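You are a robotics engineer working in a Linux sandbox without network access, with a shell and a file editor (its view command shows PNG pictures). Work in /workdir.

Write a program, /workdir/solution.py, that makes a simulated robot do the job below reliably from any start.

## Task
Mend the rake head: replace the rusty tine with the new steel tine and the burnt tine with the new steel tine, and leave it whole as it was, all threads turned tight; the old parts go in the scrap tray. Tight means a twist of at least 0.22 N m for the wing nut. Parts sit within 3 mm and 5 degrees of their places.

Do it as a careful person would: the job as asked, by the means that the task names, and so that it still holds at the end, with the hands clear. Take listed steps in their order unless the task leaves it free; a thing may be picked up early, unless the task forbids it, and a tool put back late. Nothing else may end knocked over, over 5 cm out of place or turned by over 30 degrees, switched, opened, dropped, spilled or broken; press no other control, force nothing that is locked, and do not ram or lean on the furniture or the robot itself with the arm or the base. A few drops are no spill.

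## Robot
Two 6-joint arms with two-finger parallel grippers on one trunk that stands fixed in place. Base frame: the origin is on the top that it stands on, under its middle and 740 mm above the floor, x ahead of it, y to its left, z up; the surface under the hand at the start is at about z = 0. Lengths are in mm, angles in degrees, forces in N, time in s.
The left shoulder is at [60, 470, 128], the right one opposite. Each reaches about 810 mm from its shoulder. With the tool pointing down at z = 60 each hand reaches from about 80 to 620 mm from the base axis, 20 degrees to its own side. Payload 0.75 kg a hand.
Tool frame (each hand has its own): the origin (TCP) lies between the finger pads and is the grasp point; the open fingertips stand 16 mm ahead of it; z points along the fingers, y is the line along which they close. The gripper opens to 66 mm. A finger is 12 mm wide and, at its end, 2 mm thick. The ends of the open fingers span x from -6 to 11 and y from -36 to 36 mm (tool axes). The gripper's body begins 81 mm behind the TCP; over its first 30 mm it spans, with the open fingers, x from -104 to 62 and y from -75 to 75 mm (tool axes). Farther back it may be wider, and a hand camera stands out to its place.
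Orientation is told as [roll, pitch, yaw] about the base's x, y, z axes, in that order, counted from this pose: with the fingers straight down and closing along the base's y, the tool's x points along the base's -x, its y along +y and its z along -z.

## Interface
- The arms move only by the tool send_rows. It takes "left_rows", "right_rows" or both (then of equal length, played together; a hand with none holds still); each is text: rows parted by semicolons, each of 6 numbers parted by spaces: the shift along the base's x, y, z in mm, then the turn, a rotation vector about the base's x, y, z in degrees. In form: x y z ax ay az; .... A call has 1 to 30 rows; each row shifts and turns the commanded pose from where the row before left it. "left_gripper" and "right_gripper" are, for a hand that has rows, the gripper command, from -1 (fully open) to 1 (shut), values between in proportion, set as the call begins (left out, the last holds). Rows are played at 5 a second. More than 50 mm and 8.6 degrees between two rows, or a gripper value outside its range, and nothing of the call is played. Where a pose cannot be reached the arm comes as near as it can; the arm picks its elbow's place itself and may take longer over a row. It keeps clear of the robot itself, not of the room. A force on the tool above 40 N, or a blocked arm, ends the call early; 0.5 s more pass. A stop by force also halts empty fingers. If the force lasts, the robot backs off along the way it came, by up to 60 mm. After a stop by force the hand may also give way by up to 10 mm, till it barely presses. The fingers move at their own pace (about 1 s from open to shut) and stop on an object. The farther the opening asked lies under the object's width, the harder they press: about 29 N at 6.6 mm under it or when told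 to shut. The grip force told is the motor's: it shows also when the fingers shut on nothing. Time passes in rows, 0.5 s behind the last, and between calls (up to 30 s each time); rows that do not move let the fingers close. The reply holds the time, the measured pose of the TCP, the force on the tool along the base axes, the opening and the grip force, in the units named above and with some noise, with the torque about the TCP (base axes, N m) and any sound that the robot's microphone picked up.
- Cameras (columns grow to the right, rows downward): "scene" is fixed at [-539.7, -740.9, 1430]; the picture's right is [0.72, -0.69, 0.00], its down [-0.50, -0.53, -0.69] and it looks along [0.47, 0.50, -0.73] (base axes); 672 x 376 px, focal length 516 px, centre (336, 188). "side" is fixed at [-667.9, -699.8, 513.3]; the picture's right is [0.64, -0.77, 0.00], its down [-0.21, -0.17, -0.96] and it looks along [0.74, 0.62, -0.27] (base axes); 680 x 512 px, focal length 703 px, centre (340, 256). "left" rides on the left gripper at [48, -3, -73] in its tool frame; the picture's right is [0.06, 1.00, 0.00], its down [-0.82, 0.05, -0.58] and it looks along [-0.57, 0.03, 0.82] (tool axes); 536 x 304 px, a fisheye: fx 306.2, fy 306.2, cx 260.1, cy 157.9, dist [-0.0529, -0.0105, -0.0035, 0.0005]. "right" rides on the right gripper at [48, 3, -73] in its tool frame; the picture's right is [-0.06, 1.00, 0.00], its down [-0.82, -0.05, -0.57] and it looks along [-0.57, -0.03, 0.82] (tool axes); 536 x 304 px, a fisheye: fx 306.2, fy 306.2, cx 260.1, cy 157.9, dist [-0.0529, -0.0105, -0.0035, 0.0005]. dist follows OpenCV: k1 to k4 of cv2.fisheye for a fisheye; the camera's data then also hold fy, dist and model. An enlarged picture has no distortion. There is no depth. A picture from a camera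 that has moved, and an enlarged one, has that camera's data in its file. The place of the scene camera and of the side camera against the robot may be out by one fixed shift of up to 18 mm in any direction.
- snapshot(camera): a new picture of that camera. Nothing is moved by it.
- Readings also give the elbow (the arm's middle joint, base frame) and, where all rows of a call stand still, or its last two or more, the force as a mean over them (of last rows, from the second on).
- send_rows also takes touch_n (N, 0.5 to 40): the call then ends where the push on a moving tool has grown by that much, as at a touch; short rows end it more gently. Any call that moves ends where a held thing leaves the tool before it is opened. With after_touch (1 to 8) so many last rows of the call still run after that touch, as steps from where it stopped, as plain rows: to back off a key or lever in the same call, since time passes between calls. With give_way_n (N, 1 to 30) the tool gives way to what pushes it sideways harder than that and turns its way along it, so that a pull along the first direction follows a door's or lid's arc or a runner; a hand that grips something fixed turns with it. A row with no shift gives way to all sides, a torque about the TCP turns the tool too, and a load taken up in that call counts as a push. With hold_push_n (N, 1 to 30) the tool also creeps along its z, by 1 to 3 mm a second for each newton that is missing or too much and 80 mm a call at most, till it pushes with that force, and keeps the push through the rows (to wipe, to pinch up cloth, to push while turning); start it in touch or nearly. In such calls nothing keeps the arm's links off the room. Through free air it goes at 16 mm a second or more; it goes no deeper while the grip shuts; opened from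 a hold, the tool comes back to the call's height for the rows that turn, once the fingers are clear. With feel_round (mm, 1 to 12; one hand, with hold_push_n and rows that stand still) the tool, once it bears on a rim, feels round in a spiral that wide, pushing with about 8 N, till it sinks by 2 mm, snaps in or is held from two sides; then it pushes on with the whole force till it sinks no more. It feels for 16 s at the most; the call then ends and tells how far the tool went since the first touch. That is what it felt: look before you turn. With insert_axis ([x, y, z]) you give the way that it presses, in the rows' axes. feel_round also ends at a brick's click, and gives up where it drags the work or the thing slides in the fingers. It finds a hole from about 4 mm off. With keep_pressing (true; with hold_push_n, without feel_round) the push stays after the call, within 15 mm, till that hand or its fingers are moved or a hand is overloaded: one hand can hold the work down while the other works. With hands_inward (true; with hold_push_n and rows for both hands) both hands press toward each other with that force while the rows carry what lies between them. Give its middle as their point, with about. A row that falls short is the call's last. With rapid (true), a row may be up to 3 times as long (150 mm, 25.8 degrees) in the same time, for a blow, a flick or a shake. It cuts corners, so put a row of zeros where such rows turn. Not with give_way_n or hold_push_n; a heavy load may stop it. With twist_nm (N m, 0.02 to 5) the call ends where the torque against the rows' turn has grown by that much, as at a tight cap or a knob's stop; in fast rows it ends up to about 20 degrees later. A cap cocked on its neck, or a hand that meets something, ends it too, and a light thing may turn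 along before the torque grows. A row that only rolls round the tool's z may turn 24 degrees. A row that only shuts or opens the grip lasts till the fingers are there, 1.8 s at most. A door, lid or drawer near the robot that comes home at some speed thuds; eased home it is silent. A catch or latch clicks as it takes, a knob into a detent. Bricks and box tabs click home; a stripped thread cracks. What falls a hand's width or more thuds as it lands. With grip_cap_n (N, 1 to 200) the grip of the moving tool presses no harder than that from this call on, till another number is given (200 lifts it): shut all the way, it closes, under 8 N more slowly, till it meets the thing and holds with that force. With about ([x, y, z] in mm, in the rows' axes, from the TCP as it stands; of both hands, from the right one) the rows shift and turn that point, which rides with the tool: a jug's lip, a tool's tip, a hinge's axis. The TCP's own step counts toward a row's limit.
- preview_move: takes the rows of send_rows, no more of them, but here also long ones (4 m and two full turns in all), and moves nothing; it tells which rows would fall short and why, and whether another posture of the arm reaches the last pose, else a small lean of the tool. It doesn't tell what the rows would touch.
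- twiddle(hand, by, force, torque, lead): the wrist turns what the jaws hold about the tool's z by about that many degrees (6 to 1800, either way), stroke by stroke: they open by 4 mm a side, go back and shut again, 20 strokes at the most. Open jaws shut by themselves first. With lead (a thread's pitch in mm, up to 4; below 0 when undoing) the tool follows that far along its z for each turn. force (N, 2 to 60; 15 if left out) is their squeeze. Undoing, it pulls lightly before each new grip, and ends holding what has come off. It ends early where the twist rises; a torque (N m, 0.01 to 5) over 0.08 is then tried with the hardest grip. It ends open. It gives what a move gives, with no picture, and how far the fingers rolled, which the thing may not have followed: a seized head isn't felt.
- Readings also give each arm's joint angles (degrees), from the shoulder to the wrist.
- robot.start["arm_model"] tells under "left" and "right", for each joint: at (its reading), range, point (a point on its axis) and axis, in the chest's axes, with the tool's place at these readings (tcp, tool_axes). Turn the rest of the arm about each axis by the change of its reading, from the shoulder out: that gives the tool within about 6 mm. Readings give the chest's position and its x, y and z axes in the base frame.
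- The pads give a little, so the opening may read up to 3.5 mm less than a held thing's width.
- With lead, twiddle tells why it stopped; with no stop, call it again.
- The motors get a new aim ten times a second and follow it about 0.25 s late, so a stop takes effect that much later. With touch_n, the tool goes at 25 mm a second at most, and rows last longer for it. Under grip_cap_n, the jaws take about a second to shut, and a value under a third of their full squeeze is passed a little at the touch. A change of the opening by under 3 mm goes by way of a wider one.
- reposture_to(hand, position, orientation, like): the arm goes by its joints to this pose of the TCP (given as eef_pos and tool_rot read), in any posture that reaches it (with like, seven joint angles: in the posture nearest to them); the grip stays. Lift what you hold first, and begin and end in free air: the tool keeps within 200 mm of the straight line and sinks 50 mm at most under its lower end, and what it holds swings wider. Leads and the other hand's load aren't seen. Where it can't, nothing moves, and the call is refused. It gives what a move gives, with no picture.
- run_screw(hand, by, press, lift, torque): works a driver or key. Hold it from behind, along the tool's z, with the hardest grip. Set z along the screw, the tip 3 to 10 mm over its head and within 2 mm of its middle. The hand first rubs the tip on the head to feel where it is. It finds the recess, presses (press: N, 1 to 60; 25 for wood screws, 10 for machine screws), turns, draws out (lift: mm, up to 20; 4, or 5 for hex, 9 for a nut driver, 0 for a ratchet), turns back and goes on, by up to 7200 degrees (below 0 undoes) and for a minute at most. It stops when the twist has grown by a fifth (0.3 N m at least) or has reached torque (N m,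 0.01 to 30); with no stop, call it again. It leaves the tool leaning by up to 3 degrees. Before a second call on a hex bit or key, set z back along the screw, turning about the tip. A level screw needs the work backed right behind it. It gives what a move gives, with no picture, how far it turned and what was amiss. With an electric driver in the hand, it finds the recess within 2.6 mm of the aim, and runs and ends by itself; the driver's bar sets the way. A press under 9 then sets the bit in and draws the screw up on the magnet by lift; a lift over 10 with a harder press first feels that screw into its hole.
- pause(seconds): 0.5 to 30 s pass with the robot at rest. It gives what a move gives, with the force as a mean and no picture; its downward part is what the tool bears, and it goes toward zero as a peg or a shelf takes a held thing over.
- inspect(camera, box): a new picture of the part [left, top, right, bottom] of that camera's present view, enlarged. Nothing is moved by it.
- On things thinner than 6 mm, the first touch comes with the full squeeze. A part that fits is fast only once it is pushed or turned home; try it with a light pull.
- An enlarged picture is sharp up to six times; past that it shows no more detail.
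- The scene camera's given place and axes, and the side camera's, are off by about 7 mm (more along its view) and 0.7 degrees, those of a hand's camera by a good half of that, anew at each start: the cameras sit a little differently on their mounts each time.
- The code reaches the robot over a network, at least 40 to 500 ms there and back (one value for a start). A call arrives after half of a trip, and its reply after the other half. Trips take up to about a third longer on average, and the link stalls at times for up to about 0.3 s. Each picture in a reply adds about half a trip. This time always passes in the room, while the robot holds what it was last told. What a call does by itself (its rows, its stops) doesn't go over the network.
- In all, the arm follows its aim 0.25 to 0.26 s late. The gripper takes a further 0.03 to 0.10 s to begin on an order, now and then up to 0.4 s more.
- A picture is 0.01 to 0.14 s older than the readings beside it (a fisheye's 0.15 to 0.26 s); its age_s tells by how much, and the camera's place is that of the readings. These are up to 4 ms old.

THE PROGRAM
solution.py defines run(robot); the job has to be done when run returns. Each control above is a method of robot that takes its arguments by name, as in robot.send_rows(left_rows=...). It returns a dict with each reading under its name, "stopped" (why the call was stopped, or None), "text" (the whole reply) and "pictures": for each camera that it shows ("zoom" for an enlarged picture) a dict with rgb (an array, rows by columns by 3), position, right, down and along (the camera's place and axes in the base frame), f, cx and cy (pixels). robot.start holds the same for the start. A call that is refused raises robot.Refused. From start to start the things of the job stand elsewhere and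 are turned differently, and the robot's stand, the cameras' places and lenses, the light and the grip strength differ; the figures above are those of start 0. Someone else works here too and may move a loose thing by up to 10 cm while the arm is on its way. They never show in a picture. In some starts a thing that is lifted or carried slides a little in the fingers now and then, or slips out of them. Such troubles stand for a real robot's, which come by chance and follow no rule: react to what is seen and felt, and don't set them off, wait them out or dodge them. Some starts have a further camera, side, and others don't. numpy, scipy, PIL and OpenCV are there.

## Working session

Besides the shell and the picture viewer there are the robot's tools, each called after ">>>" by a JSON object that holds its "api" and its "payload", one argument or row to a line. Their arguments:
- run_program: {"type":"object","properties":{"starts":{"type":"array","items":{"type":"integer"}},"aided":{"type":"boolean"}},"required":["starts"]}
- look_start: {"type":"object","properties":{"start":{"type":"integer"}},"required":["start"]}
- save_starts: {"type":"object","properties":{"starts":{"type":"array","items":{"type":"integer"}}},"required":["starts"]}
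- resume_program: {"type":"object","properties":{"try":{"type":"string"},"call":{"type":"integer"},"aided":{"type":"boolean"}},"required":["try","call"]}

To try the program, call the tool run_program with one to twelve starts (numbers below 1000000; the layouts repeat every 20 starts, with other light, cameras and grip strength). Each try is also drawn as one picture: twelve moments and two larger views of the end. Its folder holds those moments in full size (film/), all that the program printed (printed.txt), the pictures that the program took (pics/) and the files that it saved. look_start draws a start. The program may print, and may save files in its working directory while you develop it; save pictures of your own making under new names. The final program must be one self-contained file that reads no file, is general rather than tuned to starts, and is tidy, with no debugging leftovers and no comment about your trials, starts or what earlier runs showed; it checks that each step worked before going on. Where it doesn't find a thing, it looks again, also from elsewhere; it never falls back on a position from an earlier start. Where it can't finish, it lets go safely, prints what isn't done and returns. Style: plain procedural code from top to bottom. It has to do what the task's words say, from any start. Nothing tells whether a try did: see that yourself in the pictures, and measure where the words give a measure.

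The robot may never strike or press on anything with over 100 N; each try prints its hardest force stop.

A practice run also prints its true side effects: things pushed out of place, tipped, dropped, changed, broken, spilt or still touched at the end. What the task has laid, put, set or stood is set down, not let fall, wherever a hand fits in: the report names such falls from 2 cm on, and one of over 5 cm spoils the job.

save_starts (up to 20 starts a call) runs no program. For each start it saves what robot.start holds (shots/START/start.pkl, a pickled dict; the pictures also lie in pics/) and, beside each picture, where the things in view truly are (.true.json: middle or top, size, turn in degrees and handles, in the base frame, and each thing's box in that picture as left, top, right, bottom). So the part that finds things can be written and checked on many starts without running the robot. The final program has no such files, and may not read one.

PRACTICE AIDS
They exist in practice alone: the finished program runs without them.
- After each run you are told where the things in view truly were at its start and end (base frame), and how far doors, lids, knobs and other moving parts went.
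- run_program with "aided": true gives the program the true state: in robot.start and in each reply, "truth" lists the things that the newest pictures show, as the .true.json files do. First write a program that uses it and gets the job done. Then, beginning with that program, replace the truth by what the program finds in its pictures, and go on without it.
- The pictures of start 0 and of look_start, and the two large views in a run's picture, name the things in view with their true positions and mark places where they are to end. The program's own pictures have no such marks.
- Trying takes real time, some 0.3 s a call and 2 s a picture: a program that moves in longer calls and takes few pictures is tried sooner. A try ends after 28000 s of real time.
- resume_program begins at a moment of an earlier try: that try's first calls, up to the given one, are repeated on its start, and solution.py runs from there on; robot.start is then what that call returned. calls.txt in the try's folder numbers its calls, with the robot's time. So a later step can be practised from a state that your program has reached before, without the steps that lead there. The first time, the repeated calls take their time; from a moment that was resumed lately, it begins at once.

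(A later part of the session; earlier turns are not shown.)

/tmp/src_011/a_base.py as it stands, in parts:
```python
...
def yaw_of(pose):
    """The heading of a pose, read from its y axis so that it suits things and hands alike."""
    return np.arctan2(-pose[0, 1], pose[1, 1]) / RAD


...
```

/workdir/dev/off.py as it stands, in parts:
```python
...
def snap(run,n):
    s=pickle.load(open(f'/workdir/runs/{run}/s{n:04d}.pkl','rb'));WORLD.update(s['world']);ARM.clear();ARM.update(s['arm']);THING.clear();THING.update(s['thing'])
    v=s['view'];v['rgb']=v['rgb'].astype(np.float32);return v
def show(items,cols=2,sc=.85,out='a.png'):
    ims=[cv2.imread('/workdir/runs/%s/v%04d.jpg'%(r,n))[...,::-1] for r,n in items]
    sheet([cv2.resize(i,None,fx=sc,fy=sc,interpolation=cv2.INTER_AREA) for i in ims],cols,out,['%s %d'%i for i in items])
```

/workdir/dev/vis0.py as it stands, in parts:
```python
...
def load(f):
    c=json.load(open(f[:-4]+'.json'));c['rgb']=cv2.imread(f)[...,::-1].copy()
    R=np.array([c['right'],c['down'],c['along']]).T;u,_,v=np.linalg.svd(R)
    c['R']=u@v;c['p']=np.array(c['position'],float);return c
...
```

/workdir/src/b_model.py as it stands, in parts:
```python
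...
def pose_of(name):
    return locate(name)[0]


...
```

```bash
cd /workdir/runs; ls; sed -n '/==== step 10/,$p' 013_start31/trace.txt | cut -c1-190
```

```text
002_start2
003_start0
004_start0
004_start1
005_start0
005_start1
005_start5
006_start0
007_start0
008_start0
009_start0
010_start0
011_start0
011_start4
011_start5
011_start7
012_start20
012_start21
012_start22
012_start23
012_start24
012_start25
012_start26
012_start27
012_start28
012_start29
012_start31
012_start34
013_start20
013_start24
013_start27
013_start31
 315 ==== step 10 fit_new_tine -100 -20 real 1567
 315  travel right <260.6 -12.6 170.7 y89.5 t0.0> right_gripper=0.15
 316   = off [ 1.61  0.78 -4.8   0.01 -0.12 -0.12] F[2.5 5.7 3.2] Tz-0.11 w28.3
 317  fit view317 True [ 0.2  -0.7  -0.34 -0.15  0.09  0.09] stand 0.91 rake 0.81 strip 0.36 right fingers 0.94
 317  settle r<260.9 -12.6 143.6 y89.4 t0.0> [ 2.8  0.  11. ] 1.20
 321   = off [-0.24  0.26  0.52  0.72 -0.15 -0.05] F[ 4.9 10.8  0.8] Tz-0.05 w28.3
 322  fit view322 True [ 0.09 -0.24  0.16  0.01  0.05 -0.02] stand 0.99 rake 0.80 block 1.00 strip 0.43 right fingers 0.89
 322  pin view322 new tine 0.55 on rake [  0.01 -21.13 120.  ] [0. 0. 0.]
 322  move r<261.1 -13.5 125.6 y89.4 t0.0> speed=6 free=True
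 323   = off [-0.45 -0.08  3.    0.38 -0.15 -0.  ] F[0.7 0.3 2.5] Tz-0.15 w28.3
 323  settle r<261.1 -13.5 125.6 y89.4 t0.0> [ 2.8  0.  11. ] 0.80
 324   = off [-0.54 -0.47 -0.9   0.09 -0.06 -0.01] F[-3.  -8.   0.3] Tz-0.13 w28.3
 326  grip 0 <260.8 -14.7 125.0 y89.7 t0.2> F[1.4 3.6 0.3] Tz-0.06 w11.5
 326  move r<260.8 -14.7 224.0 y89.7 t0.2> speed=7
 327   = off [-0.18 -0.65  0.7   0.05 -0.04  0.12] F[ -5.2 -11.3  -4.9] Tz-0.06 w11.5
 328  fit view328 True [-0.22  0.39 -0.11  0.06 -0.01  0.01] stand 0.95 rake 0.88 block 1.00 strip 0.28
 328  move r<190.5 -13.3 224.5 y89.8 t0.2>
 329   = off [ 0.11  1.83 -0.57 -0.3  -0.07  0.32] F[ 4.5 12.8  4.6] Tz0.06 w11.5
 329  travel right <205.2 -92.4 223.6 y89.3 t0.0>
 330   = off [-4.08  0.57  4.21  0.24 -0.18  0.38] F[2.4 9.1 2.6] Tz-0.11 w11.5
 331  fit view331 True [ 0.16 -1.18 -0.32 -0.07  0.05  0.01] stand 0.92 rake 0.88 block 1.00 strip 0.62
 331  move r<248.3 -93.0 222.7 y89.4 t0.0> free=True
 332   = off [-0.44 -0.78  0.29 -0.18  0.22  0.08] F[-4.7 -6.  -4. ] Tz-0.09 w11.5
 333  fit view333 True [ 0.19 -0.08  0.04  0.06  0.06 -0.03] stand 0.84 rake 0.83 strip 0.46
 334  pin view334 new tine 0.53 on right [ 2.38 -0.12  4.67] [-0.12 -0.03  0.  ]
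 334  pin view334 mark 0.31 on rake [  -0.1  -101.08  108.  ] [0. 0. 0.]
 334  settle r<259.5 -93.6 214.8 y89.4 t0.1> [  2.33   0.09 101.67] 0.60
 339   = off [ 0.52 -0.28  0.08  0.32  0.39  0.25] F[ 1.4  4.1 -0.8] Tz-0.07 w11.5
 340  fit view340 True [ 0.11 -0.08 -0.01 -0.    0.05 -0.01] stand 0.83 rake 0.80 strip 0.39
 340  move r<259.5 -93.6 193.8 y89.4 t0.1> speed=3
 341   = off [ 1.11 -1.33  2.61  0.45 -0.4   0.1 ] F[3.9 6.1 0.6] Tz0.08 w11.5
 342  fit view342 True [-0.35 -0.06 -0.07 -0.04  0.03  0.01] stand 0.81 rake 0.76 strip 0.39
 342  move r<259.6 -93.7 120.7 y89.4 t0.1> speed=7
 343   = off [ 0.34 -0.69  4.15 -0.11 -0.31 -0.51] F[ 0.9 -0.7  9.4] Tz-0.02 w11.5
 344  fit view344 True [ 0.2   0.01  0.81  0.04 -0.08  0.01] stand 1.00 rake 0.75 strip 0.39
 346  grip 28 <261.4 -92.0 125.4 y88.9 t1.0> F[-0.8 -1.9 -1.2] Tz0.04 w28.3
 346  move r<261.4 -92.0 170.4 y88.9 t1.0> speed=12
 347   = off [-0.41 -0.59 -0.25 -0.05  0.11  0.12] F[ 0.   1.1 -4.4] Tz-0.09 w28.3
 348  fit view348 True [ 0.18  0.09 -0.57 -0.02  0.1  -0.01] stand 0.88 rake 0.81 strip 0.39 right fingers 0.90
 348  pin view348 new tine 0.68 on rake [   0.14 -101.66  124.07] [0. 0. 0.]
 348  travel right <260.0 -340.0 290.0 y-0.0 t0.0>
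 349   = off [-1.59 -1.23  3.42  0.41 -0.57  0.31] F[-0.4  1.2 -2.9] Tz0.05 w28.3
 349  travel left <240.7 348.8 225.0 y-0.0 t0.0>
 350   = off [-0.8   0.91  0.11 -0.07 -0.5   0.11] F[ 4.2 -1.5  3.4] Tz-0.12 w28.3
 351  fit view351 True [ 1.41  0.06  0.83 -0.12 -0.59  0.08] stand 0.67 rake 0.69 block 0.96 left fingers 1.00
 351  pin view351 new tine 0.53 on block [-21.72 -32.03 127.  ] [0. 0. 0.]
 351  pin view351 new tine 0.21 on block [-28.14  25.14 127.  ] [0. 0. 0.]
 351  pin view351 new tine 0.37 on block [ 22.19 -24.97 127.  ] [0. 0. 0.]
 351  pin view351 new tine 0.17 on block [ 21.52  25.84 127.  ] [0. 0. 0.]
 351  travel left <242.6 315.4 177.9 y-90.6 t4.0> left_gripper=0.15
 352   = off [-0.75 -1.52 -1.52 -0.64  1.05  0.13] F[1.6 0.2 3.5] Tz0.07 w28.3
 353  fit view353 True [ 0.03  0.67  0.02  0.09 -0.18 -0.11] stand 0.78 rake 0.69 block 1.00 left fingers 0.62
 353  settle l<243.4 315.9 150.9 y-90.7 t4.0> [ 2.8  0.  11. ] 1.20
 354   = off [ 0.03  0.33 -0.2  -0.01  0.42 -0.4 ] F[ 1.1 -0.4  3.4] Tz-0.04 w28.3
 355  fit view355 True [ 0.11  0.13  0.13  0.03 -0.1   0.01] stand 0.77 rake 0.59 block 1.00 left fingers 0.69
 355  pin view355 new tine 0.36 on block [-22.27 -32.46 127.  ] [-0.  0.  0.]
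 355 Traceback (most recent call last):
  File "solution.py", line 1715, in run
    _run(_Proxy(robot))
    ~~~~^^^^^^^^^^^^^^^
  File "solution.py", line 1612, in run
    fit_new_tine(burnt, rusty)
    ~~~~~~~~~~~~^^^^^^^^^^^^^^
  File "solution.py", line 1698, in g
    try: r = f(*a, **k)
             ~^^^^^^^^^
  File "solution.py", line 1598, in fit_new_tine
    take_from_block(hand, 'new tine', lean_at(hand, y))
    ~~~~~~~~~~~~~~~^^^^^^^^^^^^^^^^^^^^^^^^^^^^^^^^^^^^
  File "solution.py", line 1551, in take_from_block
    pinch_tine(hand, name, lean)
    ~~~~~~~~~~^^^^^^^^^^^^^^^^^^
  File "solution.py", line 1485, in pinch_tine
    require(see_standing_tine(look(hand), name) or THING[name]['on'] == 'rake', 'a new tine is not where it was')
    ~~~~~~~^^^^^^^^^^^^^^^^^^^^^^^^^^^^^^^^^^^^^^^^^^^^^^^^^^^^^^^^^^^^^^^^^^^^^^^^^^^^^^^^^^^^^^^^^^^^^^^^^^^^^^
  File "solution.py", line 860, in require
    raise RuntimeError(complaint)
RuntimeError: a new tine is not where it was

 355 END real 1735
```

```bash
cd /workdir/dev; cat > t12.py <<'E'
from off import *
show([('013_start31',351),('013_start31',355),('013_start31',348),('013_start31',334)])
L=pickle.load(open('/workdir/runs/013_start31/log.pkl','rb'))
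for e in L:
    if e['n'] in (351,355,348):
        for t in e['r'].get('truth',[]):
            print(e['n'],{k:v for k,v in t.items() if k not in('box',)})
v=snap('013_start31',355);print(pose_of('block'),yaw_of(pose_of('block')),pose_of('rake'))
E
python3 t12.py | cut -c1-260 | tail -50
```

```text
348 {'name': 'steel tine', 'centre': [260.0, -99.0, 72.0], 'size': [13.0, 13.0, 97.0], 'yaw': -91.0, 'tilt': 0, 'foot_top_z': [23.0, 120.0]}
348 {'name': 'steel tine', 'centre': [259.0, -59.0, 72.0], 'size': [13.0, 13.0, 97.0], 'yaw': -90.0, 'tilt': 0, 'foot_top_z': [23.0, 120.0]}
348 {'name': 'steel tine', 'centre': [236.0, 316.0, 78.0], 'size': [13.0, 13.0, 97.0], 'yaw': -90.0, 'tilt': 4, 'foot_top_z': [29.0, 128.0]}
348 {'name': 'steel tine', 'centre': [259.0, -139.0, 72.0], 'size': [13.0, 13.0, 97.0], 'yaw': -90.0, 'tilt': 0, 'foot_top_z': [23.0, 120.0]}
348 {'name': 'steel tine', 'centre': [259.0, -179.0, 72.0], 'size': [13.0, 13.0, 97.0], 'yaw': -90.0, 'tilt': 0, 'foot_top_z': [23.0, 120.0]}
348 {'name': 'keeper strip', 'centre': [135.0, -7.0, 7.0], 'size': [410.0, 30.0, 14.0], 'yaw': -90.0, 'tilt': 0, 'foot_top_z': [0.0, 14.0]}
348 {'name': 'wing nut', 'centre': [72.0, 240.0, 11.0], 'size': [40.0, 17.0, 21.0], 'yaw': -179.0, 'tilt': 0, 'foot_top_z': [0.0, 21.0]}
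348 {'name': 'wing nut', 'centre': [59.0, 166.0, 11.0], 'size': [40.0, 17.0, 21.0], 'yaw': -179.0, 'tilt': 0, 'foot_top_z': [0.0, 21.0]}
348 {'name': 'wing nut', 'centre': [61.0, -162.0, 11.0], 'size': [40.0, 17.0, 21.0], 'yaw': -178.0, 'tilt': 0, 'foot_top_z': [0.0, 21.0]}
348 {'name': 'rusty tine', 'centre': [256.0, -385.0, 9.0], 'size': [13.0, 13.0, 97.0], 'yaw': 98.0, 'tilt': 88, 'foot_top_z': [-1.0, 19.0]}
348 {'name': 'burnt tine', 'centre': [258.0, -338.0, 9.0], 'size': [13.0, 13.0, 97.0], 'yaw': 98.0, 'tilt': 88, 'foot_top_z': [-1.0, 19.0]}
351 {'name': 'steel tine', 'centre': [259.0, 181.0, 72.0], 'size': [13.0, 13.0, 97.0], 'yaw': -90.0, 'tilt': 0, 'foot_top_z': [23.0, 120.0]}
351 {'name': 'steel tine', 'centre': [259.0, 141.0, 72.0], 'size': [13.0, 13.0, 97.0], 'yaw': -90.0, 'tilt': 0, 'foot_top_z': [23.0, 120.0]}
351 {'name': 'steel tine', 'centre': [259.0, 101.0, 72.0], 'size': [13.0, 13.0, 97.0], 'yaw': -90.0, 'tilt': 0, 'foot_top_z': [23.0, 120.0]}
351 {'name': 'steel tine', 'centre': [259.0, 61.0, 72.0], 'size': [13.0, 13.0, 97.0], 'yaw': -90.0, 'tilt': 0, 'foot_top_z': [23.0, 120.0]}
351 {'name': 'steel tine', 'centre': [259.0, 21.0, 72.0], 'size': [13.0, 13.0, 97.0], 'yaw': -90.0, 'tilt': 0, 'foot_top_z': [23.0, 120.0]}
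351 {'name': 'steel tine', 'centre': [260.0, -99.0, 72.0], 'size': [13.0, 13.0, 97.0], 'yaw': -91.0, 'tilt': 0, 'foot_top_z': [23.0, 120.0]}
351 {'name': 'steel tine', 'centre': [259.0, -59.0, 72.0], 'size': [13.0, 13.0, 97.0], 'yaw': -90.0, 'tilt': 0, 'foot_top_z': [23.0, 120.0]}
351 {'name': 'steel tine', 'centre': [236.0, 316.0, 78.0], 'size': [13.0, 13.0, 97.0], 'yaw': -90.0, 'tilt': 4, 'foot_top_z': [29.0, 128.0]}
351 {'name': 'steel tine', 'centre': [259.0, -139.0, 72.0], 'size': [13.0, 13.0, 97.0], 'yaw': -90.0, 'tilt': 0, 'foot_top_z': [23.0, 120.0]}
351 {'name': 'steel tine', 'centre': [259.0, -179.0, 72.0], 'size': [13.0, 13.0, 97.0], 'yaw': -90.0, 'tilt': 0, 'foot_top_z': [23.0, 120.0]}
351 {'name': 'keeper strip', 'centre': [135.0, -7.0, 7.0], 'size': [410.0, 30.0, 14.0], 'yaw': -90.0, 'tilt': 0, 'foot_top_z': [0.0, 14.0]}
351 {'name': 'wing nut', 'centre': [72.0, 240.0, 11.0], 'size': [40.0, 17.0, 21.0], 'yaw': -179.0, 'tilt': 0, 'foot_top_z': [0.0, 21.0]}
351 {'name': 'wing nut', 'centre': [59.0, 166.0, 11.0], 'size': [40.0, 17.0, 21.0], 'yaw': -179.0, 'tilt': 0, 'foot_top_z': [0.0, 21.0]}
351 {'name': 'wing nut', 'centre': [61.0, -162.0, 11.0], 'size': [40.0, 17.0, 21.0], 'yaw': -178.0, 'tilt': 0, 'foot_top_z': [0.0, 21.0]}
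351 {'name': 'rusty tine', 'centre': [256.0, -385.0, 9.0], 'size': [13.0, 13.0, 97.0], 'yaw': 98.0, 'tilt': 88, 'foot_top_z': [-1.0, 19.0]}
351 {'name': 'burnt tine', 'centre': [258.0, -338.0, 9.0], 'size': [13.0, 13.0, 97.0], 'yaw': 98.0, 'tilt': 88, 'foot_top_z': [-1.0, 19.0]}
355 {'name': 'steel tine', 'centre': [259.0, 181.0, 72.0], 'size': [13.0, 13.0, 97.0], 'yaw': -90.0, 'tilt': 0, 'foot_top_z': [23.0, 120.0]}
355 {'name': 'steel tine', 'centre': [259.0, 141.0, 72.0], 'size': [13.0, 13.0, 97.0], 'yaw': -90.0, 'tilt': 0, 'foot_top_z': [23.0, 120.0]}
355 {'name': 'steel tine', 'centre': [259.0, 101.0, 72.0], 'size': [13.0, 13.0, 97.0], 'yaw': -90.0, 'tilt': 0, 'foot_top_z': [23.0, 120.0]}
355 {'name': 'steel tine', 'centre': [259.0, 61.0, 72.0], 'size': [13.0, 13.0, 97.0], 'yaw': -90.0, 'tilt': 0, 'foot_top_z': [23.0, 120.0]}
355 {'name': 'steel tine', 'centre': [259.0, 21.0, 72.0], 'size': [13.0, 13.0, 97.0], 'yaw': -90.0, 'tilt': 0, 'foot_top_z': [23.0, 120.0]}
355 {'name': 'steel tine', 'centre': [260.0, -99.0, 72.0], 'size': [13.0, 13.0, 97.0], 'yaw': -91.0, 'tilt': 0, 'foot_top_z': [23.0, 120.0]}
355 {'name': 'steel tine', 'centre': [259.0, -59.0, 72.0], 'size': [13.0, 13.0, 97.0], 'yaw': -90.0, 'tilt': 0, 'foot_top_z': [23.0, 120.0]}
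355 {'name': 'steel tine', 'centre': [236.0, 316.0, 78.0], 'size': [13.0, 13.0, 97.0], 'yaw': -90.0, 'tilt': 4, 'foot_top_z': [29.0, 128.0]}
355 {'name': 'steel tine', 'centre': [259.0, -139.0, 72.0], 'size': [13.0, 13.0, 97.0], 'yaw': -90.0, 'tilt': 0, 'foot_top_z': [23.0, 120.0]}
355 {'name': 'steel tine', 'centre': [259.0, -179.0, 72.0], 'size': [13.0, 13.0, 97.0], 'yaw': -90.0, 'tilt': 0, 'foot_top_z': [23.0, 120.0]}
355 {'name': 'keeper strip', 'centre': [135.0, -7.0, 7.0], 'size': [410.0, 30.0, 14.0], 'yaw': -90.0, 'tilt': 0, 'foot_top_z': [0.0, 14.0]}
355 {'name': 'wing nut', 'centre': [72.0, 240.0, 11.0], 'size': [40.0, 17.0, 21.0], 'yaw': -179.0, 'tilt': 0, 'foot_top_z': [0.0, 21.0]}
355 {'name': 'wing nut', 'centre': [59.0, 166.0, 11.0], 'size': [40.0, 17.0, 21.0], 'yaw': -179.0, 'tilt': 0, 'foot_top_z': [0.0, 21.0]}
355 {'name': 'wing nut', 'centre': [61.0, -162.0, 11.0], 'size': [40.0, 17.0, 21.0], 'yaw': -178.0, 'tilt': 0, 'foot_top_z': [0.0, 21.0]}
355 {'name': 'rusty tine', 'centre': [256.0, -385.0, 9.0], 'size': [13.0, 13.0, 97.0], 'yaw': 98.0, 'tilt': 88, 'foot_top_z': [-1.0, 19.0]}
355 {'name': 'burnt tine', 'centre': [258.0, -338.0, 9.0], 'size': [13.0, 13.0, 97.0], 'yaw': 98.0, 'tilt': 88, 'foot_top_z': [-1.0, 19.0]}
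[[  1.     0.01  -0.   265.57]
 [ -0.01   1.     0.   349.63]
 [  0.    -0.     1.     0.  ]
 [  0.     0.     0.     1.  ]] -0.8119266669010937 [[  1.     0.01   0.   260.5 ]
 [ -0.01   1.     0.     3.79]
 [ -0.    -0.     1.     0.18]
 [  0.     0.     0.     1.  ]]
```

View /workdir/pics/a.png

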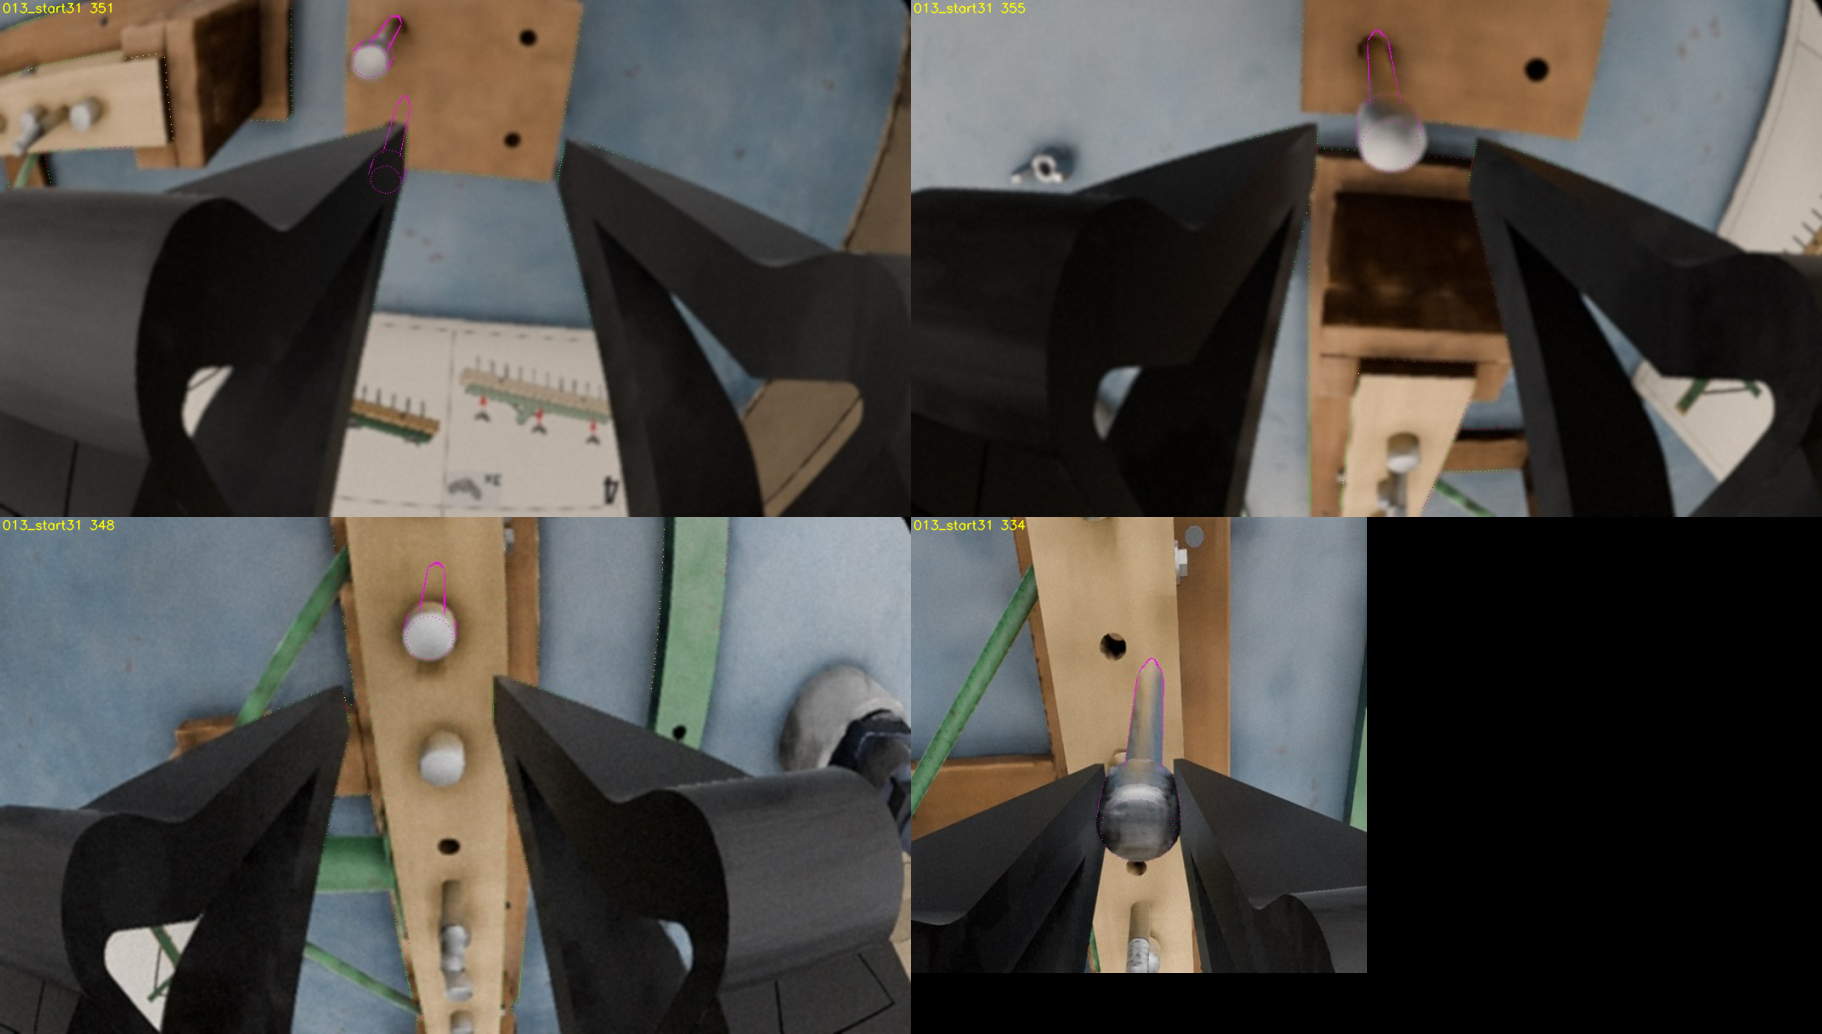

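```bash
cd /workdir/runs; grep -n "STOP\|SOUND" 01[23]_start*/trace.txt | cut -c1-200; tail -40 012_start34/trace.txt | cut -c1-200
```

```text
012_start34/trace.txt:56:  26    STOP stopped in row 7 (left hand): the held thing left the tool; the commanded pose is now the measured one
012_start34/trace.txt:57:  26    SOUND heard thud
013_start20/trace.txt:111:  82    STOP stopped in row 4 (left hand): the force on the tool passed its limit at 41 N (the readings are from after the 
013_start31/trace.txt:257: 194    STOP stopped in row 5 (left hand): the force on the tool passed its limit at 41 N (the readings are from after the 
  19  grip 0 <234.8 465.2 136.2 y-64.7 t0.8> F[ 1.7 -0.2  0.5] Tz0.11 w11.5
  19  move l<234.8 465.2 191.2 y-64.7 t0.8> speed=7
  20   = off [-1.44 -0.98 -1.85 -0.2   0.57 -0.63] F[-1.  -1.1 -4.9] Tz0.09 w11.5
  21  fit view21 True [-0.17 -0.07 -0.18  0.02 -0.02 -0.09] stand 0.48 rake 0.73 block 1.00
  21  pin view21 new tine 0.43 on left [3.56 0.13 6.34] [ 0.36 -5.1  -0.  ]
  22  pin view22 new tine 0.50 on left [3.26 0.28 5.14] [0.36 0.03 0.02]
  22  travel left <258.0 204.1 248.1 y-64.8 t0.4>
  23   = off [-0.61 -0.2  -0.93  0.41  0.31 -0.11] F[ 5.4 -7.   3.7] Tz-0.15 w11.5
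  24  fit view24 True [ 1.81 -1.08 -2.29 -0.09  0.47 -0.11] stand 0.93 rake 0.73 strip 0.85
  24  pin view24 new tine 0.44 on left [4.86 0.15 4.21] [ 0.72 -3.34  0.01]
  25  travel left <106.2 199.2 127.1 y-90.0 t38.3>
  26    STOP stopped in row 7 (left hand): the held thing left the tool; the commanded pose is now the measured one
  26    SOUND heard thud
  26 Traceback (most recent call last):
  File "solution.py", line 1699, in run
    _run(_Proxy(robot))
    ~~~~^^^^^^^^^^^^^^^
  File "solution.py", line 1604, in run
    tine_test()
    ~~~~~~~~~^^
  File "solution.py", line 1682, in g
    try: r = f(*a, **k)
             ~^^^^^^^^^
  File "solution.py", line 1599, in tine_test
    lay_in_tray(hand, name, 0)
    ~~~~~~~~~~~^^^^^^^^^^^^^^^
  File "solution.py", line 1499, in lay_in_tray
    travel(hand, raised(poses[0], 45))
    ~~~~~~^^^^^^^^^^^^^^^^^^^^^^^^^^^^
  File "solution.py", line 1649, in g
    try: r = f(*a, **k)
             ~^^^^^^^^^
  File "solution.py", line 916, in travel
    require(not follow({hand: path}, free=True, **options), 'the %s hand was stopped on its way' % hand)
    ~~~~~~~^^^^^^^^^^^^^^^^^^^^^^^^^^^^^^^^^^^^^^^^^^^^^^^^^^^^^^^^^^^^^^^^^^^^^^^^^^^^^^^^^^^^^^^^^^^^^
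  File "solution.py", line 843, in require
    raise RuntimeError(complaint)
RuntimeError: the left hand was stopped on its way

  26 END real 126
```

```bash
cd /workdir/dev; cat > t13.py <<'E'
import pickle,sys,glob,numpy as np
for d in sorted(glob.glob('/workdir/runs/01[23]_start*')):
    L=pickle.load(open(d+'/log.pkl','rb'));seen={}
    for e in L:
        for t in e['r'].get('truth',[]):
            if t['name'] in ('steel tine','wing nut','rusty tine','burnt tine','keeper strip'):continue
            c=t.get('centre',t.get('top'));seen.setdefault(t['name'],[]).append(c)
    print(d[-11:],len(L),{k:(np.round(v[0]).tolist(),float(np.ptp(v,axis=0).max())) for k,v in seen.items()})
L=pickle.load(open('/workdir/runs/012_start34/log.pkl','rb'))
for e in L[-12:]:print(e['n'],e['name'],e['r'].get('stopped'),e['r']['left_gripper_width'],[(t['centre'],t['tilt']) for t in e['r'].get('truth',[]) if t['name']=='steel tine' and (t['tilt']>0 or t['centre'][2]!=72)])
print(L[-1]['r'].keys())
E
python3 t13.py | cut -c1-420
```

```text
012_start20 36 {'scrap tray': ([310.0, -265.0, 4.0], 0.0)}
012_start21 30 {'scrap tray': ([310.0, -265.0, 4.0], 11.0), 'rake beam': ([375.0, 100.0, 114.0], 0.0), 'leaflet': ([644.0, 365.0, 133.0], 0.0)}
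012_start22 36 {'scrap tray': ([310.0, -265.0, 4.0], 11.0), 'rake beam': ([375.0, 100.0, 114.0], 0.0)}
012_start23 34 {'scrap tray': ([310.0, -265.0, 4.0], 11.0), 'rake beam': ([375.0, 100.0, 114.0], 0.0), 'leaflet': ([693.0, 330.0, 133.0], 0.0)}
012_start24 38 {}
012_start25 36 {'scrap tray': ([260.0, -265.0, 4.0], 0.0)}
012_start26 36 {}
012_start27 29 {'scrap tray': ([310.0, -215.0, 4.0], 11.0), 'rake beam': ([375.0, 150.0, 114.0], 0.0), 'leaflet': ([614.0, 493.0, 133.0], 0.0)}
012_start28 37 {'scrap tray': ([310.0, -265.0, 4.0], 0.0)}
012_start29 33 {'scrap tray': ([310.0, -265.0, 4.0], 0.0)}
012_start31 16 {'scrap tray': ([260.0, -365.0, 4.0], 0.0)}
012_start34 26 {'scrap tray': ([260.0, -215.0, 4.0], 0.0)}
013_start20 105 {'scrap tray': ([310.0, -265.0, 4.0], 0.0)}
013_start24 76 {}
013_start27 221 {'scrap tray': ([310.0, -215.0, 4.0], 11.0), 'rake beam': ([375.0, 150.0, 114.0], 1.0), 'leaflet': ([614.0, 493.0, 133.0], 0.0)}
013_start31 355 {'scrap tray': ([260.0, -365.0, 4.0], 6.0)}
15 send_rows None 28.1 [([236.0, 524.0, 79.0], 1), ([236.0, 468.0, 79.0], 1)]
16 send_rows None 28.1 [([236.0, 524.0, 79.0], 1), ([236.0, 468.0, 79.0], 1)]
17 send_rows None 28.1 [([236.0, 524.0, 79.0], 1), ([236.0, 468.0, 79.0], 1)]
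18 send_rows None 28.1 [([236.0, 524.0, 79.0], 1), ([236.0, 468.0, 79.0], 1)]
19 send_rows None 11.5 [([236.0, 524.0, 79.0], 1), ([235.0, 467.0, 79.0], 1)]
20 send_rows None 11.5 [([236.0, 524.0, 79.0], 1), ([234.0, 466.0, 132.0], 1)]Traceback (most recent call last):
  File "/workdir/dev/t13.py", line 10, in <module>
    for e in L[-12:]:print(e['n'],e['name'],e['r'].get('stopped'),e['r']['left_gripper_width'],[(t['centre'],t['tilt']) for t in e['r'].get('truth',[]) if t['name']=='steel tine' and (t['tilt']>0 or t['centre'][2]!=72)])
                                                                  ~~~~~~^^^^^^^^^^^^^^^^^^^^^^
KeyError: 'left_gripper_width'
```

```bash
cd /workdir/runs; sed -n '244,268p' 013_start31/trace.txt | cut -c1-220; cd ../dev; cat > t13.py <<'E'
from off import *
L=pickle.load(open('/workdir/runs/013_start31/log.pkl','rb'))
for e in L[191:198]:
    r=e['r'];print(e['n'],e['name'],str(e['args'])[:400]);print('   ',r.get('left_eef_pos'),r.get('left_tool_rot'),r.get('left_force'),r.get('left_joint angles'),r.get('stopped'));print('   ',e.get('follow'))
E
python3 t13.py | cut -c1-520
cd ../runs; grep -h " pin " 01[23]_start*/trace.txt | awk '{k=$4; if($4 ~ /nut/){k="nut";s=$6;on=$8} else if($4=="mark"){s=$5;on=$7} else {k="tine";s=$6;on=$8}; print k,on,s}' | sort | awk '{a[$1" "$2]=a[$1" "$2]" "$3} END{for(k in a)print k":"a[k]}' | sed 's/0\././g'
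```

```text
 187  move l<262.7 162.6 167.0 y37.4 t0.4> speed=3
 188   = off [ 0.16  0.92 -0.51 -0.31 -0.47  0.5 ] F[ 0.8 -1.2 -3.6] Tz0.03 w36.1
 188  move l<262.7 162.6 191.0 y37.4 t0.4> speed=8
 189   = off [ 2.2   0.19  2.33 -0.31 -0.79  0.47] F[-0.1  0.8 -4.4] Tz0.13 w36.1
 190  fit view190 True [-0.19  0.73 -1.29  0.11 -0.17 -0.2 ] stand 0.83 rake 0.08 strip 0.87 block 0.62
 190  pin view190 [nut,160] 0.51 on left [-0.74  0.19 16.17] [-0.02 -0.85  0.12]
 190  travel left <75.0 245.0 58.0 y-90.0 t0.0>
 191   = off [-0.54 -1.26  4.07 -0.47  0.08  0.21] F[-0.1 -1.   3.3] Tz0.00 w36.1
 192  fit view192 True [-0.68  1.21 -0.42 -0.08  0.17  0.59] stand 1.00 block 1.00
 192  pin view192 [nut,160] 0.56 on left [-1.03  0.22 16.54] [-0.34 -0.77  0.04]
 192  settle l<74.9 245.8 28.6 y-89.2 t0.8> tolerance=2
 193   = off [-1.01 -0.39 -2.16 -0.18 -0.   -0.25] F[-0.8 -1.   4.1] Tz0.10 w36.1
 193  move l<74.9 245.8 10.6 y-89.2 t0.8> speed=4
 194    STOP stopped in row 5 (left hand): the force on the tool passed its limit at 41 N (the readings are from after the 
 194   = off [-0.51 -0.01  6.56 -0.07  0.03 -0.38] F[0.8 1.1 1.5] Tz-0.04 w36.1
 196  grip 54 <66.5 245.2 16.9 y-90.4 t1.4> F[-9.  10.9 29.7] Tz0.02 w52.6
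 196  move l<66.5 245.2 56.9 y-90.4 t1.4> speed=12
 197   = off [ 1.93 -4.56 -9.1  -0.76 -0.57  0.07] F[-0.2  1.2 -5.1] Tz0.07 w54.0
 198  fit view198 True [-0.03  0.    0.02  0.02  0.01 -0.04] left fingers 1.00
 198  pin view198 [nut,160] 0.55 on None [ 74.65 244.84   0.04] [  0.     0.   -89.97]
 198 ==== step 5 take_strip_off real 973
 198  travel left <261.8 165.1 183.9 y-90.5 t0.0> left_gripper=-0.39
 199   = off [ 4.88 -4.97 -9.78 -0.46 -0.41  0.2 ] F[-5.7  5.7 -1.8] Tz0.08 w46.2
 200  fit view200 True [-0.06 -0.28 -1.83 -0.05 -0.43 -0.15] stand 0.81 rake 0.82 strip 0.91 left fingers 0.94
 200  pin view200 mark 0.51 on rake [ -2.1  158.94 148.  ] [0. 0. 0.]
192 snapshot {'camera': 'left'}
    None None None None None
    None
193 send_rows {'left_rows': '1.382 -0.255 -10.915 0.316 -0.075 0.342; 0.628 0.176 -10.921 0.446 -0.062 0.149; 0.652 0.185 -10.924 0.447 -0.070 0.144; 0.000 0.000 0.000 0.000 0.000 0.000'}
    [68.6, 247.3, 27.8] [-4.0, 0.1, -88.8] [-0.8, -1.0, 4.1] [84.3, -10.0, 0.0, 143.5, 5.4, 47.1, -8.3] None
    {'left': {'err': array([-0.26, -0.32, -0.23, -0.02,  0.73,  0.01]), 'lag': array([-0.24,  2.59,  0.16, -0.03, -2.51, -0.12]), 'fric': (array([-0.  ,  1.99, -0.03, -0.14, -2.79,  0.16]), array([0.09, 0.59, 0.32, 0.09, 0.08, 0.24])), 'free': True, 'n': 3}}
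194 send_rows {'left_rows': '0.383 -0.257 -4.419 -0.174 -0.101 0.096; 0.447 0.114 -3.984 0.055 -0.054 0.119; 0.452 0.115 -3.984 0.055 -0.055 0.118; 0.456 0.117 -3.985 0.055 -0.056 0.117; 0.000 0.000 0.000 0.000 0.000 0.000'}
    [69.5, 247.6, 18.6] [-3.9, 0.2, -88.8] [0.8, 1.1, 1.5] [84.1, -8.3, 0.0, 144.3, 5.5, 44.7, -8.7] stopped in row 5 (left hand): the force on the tool passed its limit at 41 N (the readings are from after the stop); the commanded pose is now the measured one
    {'left': {'err': array([-0.1 ,  1.27,  0.43, -0.04, -1.63,  0.3 ]), 'lag': array([0., 0., 0., 0., 0., 0.]), 'fric': (array([-0.  ,  2.09, -0.09, -0.11, -2.82,  0.14]), array([0.09, 0.59, 0.32, 0.09, 0.08, 0.24])), 'free': None, 'n': 4}}
195 send_rows {'left_rows': '-0.346 3.432 -7.728 1.989 0.205 0.002'}
    [69.4, 247.6, 18.3] [-3.8, 0.6, -88.8] [0.1, 10.8, 27.1] [84.2, -8.0, 0.0, 144.0, 5.2, 45.0, -8.4] None
    None
196 send_rows {'left_rows': '0.000 0.000 0.000 0.000 0.000 0.000', 'left_gripper': -0.6363636363636365}
    [61.7, 247.3, 18.6] [-4.5, 0.7, -89.4] [-9.0, 10.9, 29.7] [85.6, -8.0, 0.0, 143.9, 6.2, 45.3, -8.3] None
    None
197 send_rows {'left_rows': '-5.181 -12.421 13.178 -2.974 0.043 -0.215; -0.473 0.292 10.158 -0.019 0.127 -0.151; -0.445 0.301 10.149 -0.018 0.118 -0.155; -0.416 0.310 10.140 -0.017 0.110 -0.157; 0.000 0.000 0.000 0.000 0.000 0.000'}
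    [62.1, 243.2, 49.0] [-4.4, 0.0, -89.7] [-0.2, 1.2, -5.1] [85.6, -12.7, 0.0, 141.0, 5.6, 52.3, -7.6] None
    {'left': {'err': array([-0.03, -1.68, -0.55,  0.63,  3.02, -0.46]), 'lag': array([-0.22, -0.65, -0.69,  0.18,  0.53, -0.07]), 'fric': (array([-0.  ,  1.72,  0.1 , -0.18, -2.68,  0.2 ]), array([0.09, 0.59, 0.32, 0.09, 0.08, 0.24])), 'free': None, 'n': 4}}
198 snapshot {'camera': 'left'}
    None None None None None
    None
tine rake: .50 .55 .61 .64 .68
nut [-1.36: on
tine left: .37 .38 .39 .40 .40 .42 .43 .43 .44 .44 .44 .45 .45 .46 .46 .47 .47 .48 .49 .49 .49 .49 .50 .50 .50 .51 .51 .51 .52 .52 .53 .54 .55 .59
nut [-1.: on
mark right: .64 .75
nut [: on on on on on on on on on on on on on on on on on on on on on on on on on on on on on on on on on on on on on on on on on on on on on on on on on on on on on on on on on on on on on on on on on on on on on on on on on on on on on on on on on on on on on on on on
mark strip: .83 .84
nut [-.05: on
nut [-1.01: on on
nut [-.61: on
nut [117.84: on
nut [-.71: on
mark rake: .31 .41 .51 .60 .62 .62 .62 .68 .73
nut [-1.03: on
mark left: .65 .79
tine right: .28 .35 .37 .40 .45 .45 .52 .53 .56 .57 .58 .58 .58 .58 .61
nut [-.74: on on
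tine block: .10 .11 .12 .12 .12 .13 .14 .14 .14 .14 .14 .14 .14 .15 .15 .16 .16 .16 .16 .17 .17 .18 .18 .18 .18 .19 .21 .24 .36 .37 .38 .40 .40 .41 .41 .41 .41 .41 .44 .44 .44 .44 .44 .44 .45 .45 .45 .45 .46 .46 .47 .47 .47 .48 .49 .49 .50 .50 .50 .50 .51 .52 .52 .52 .53 .53 .53 .54 .55 .56
nut [-.94: on
```

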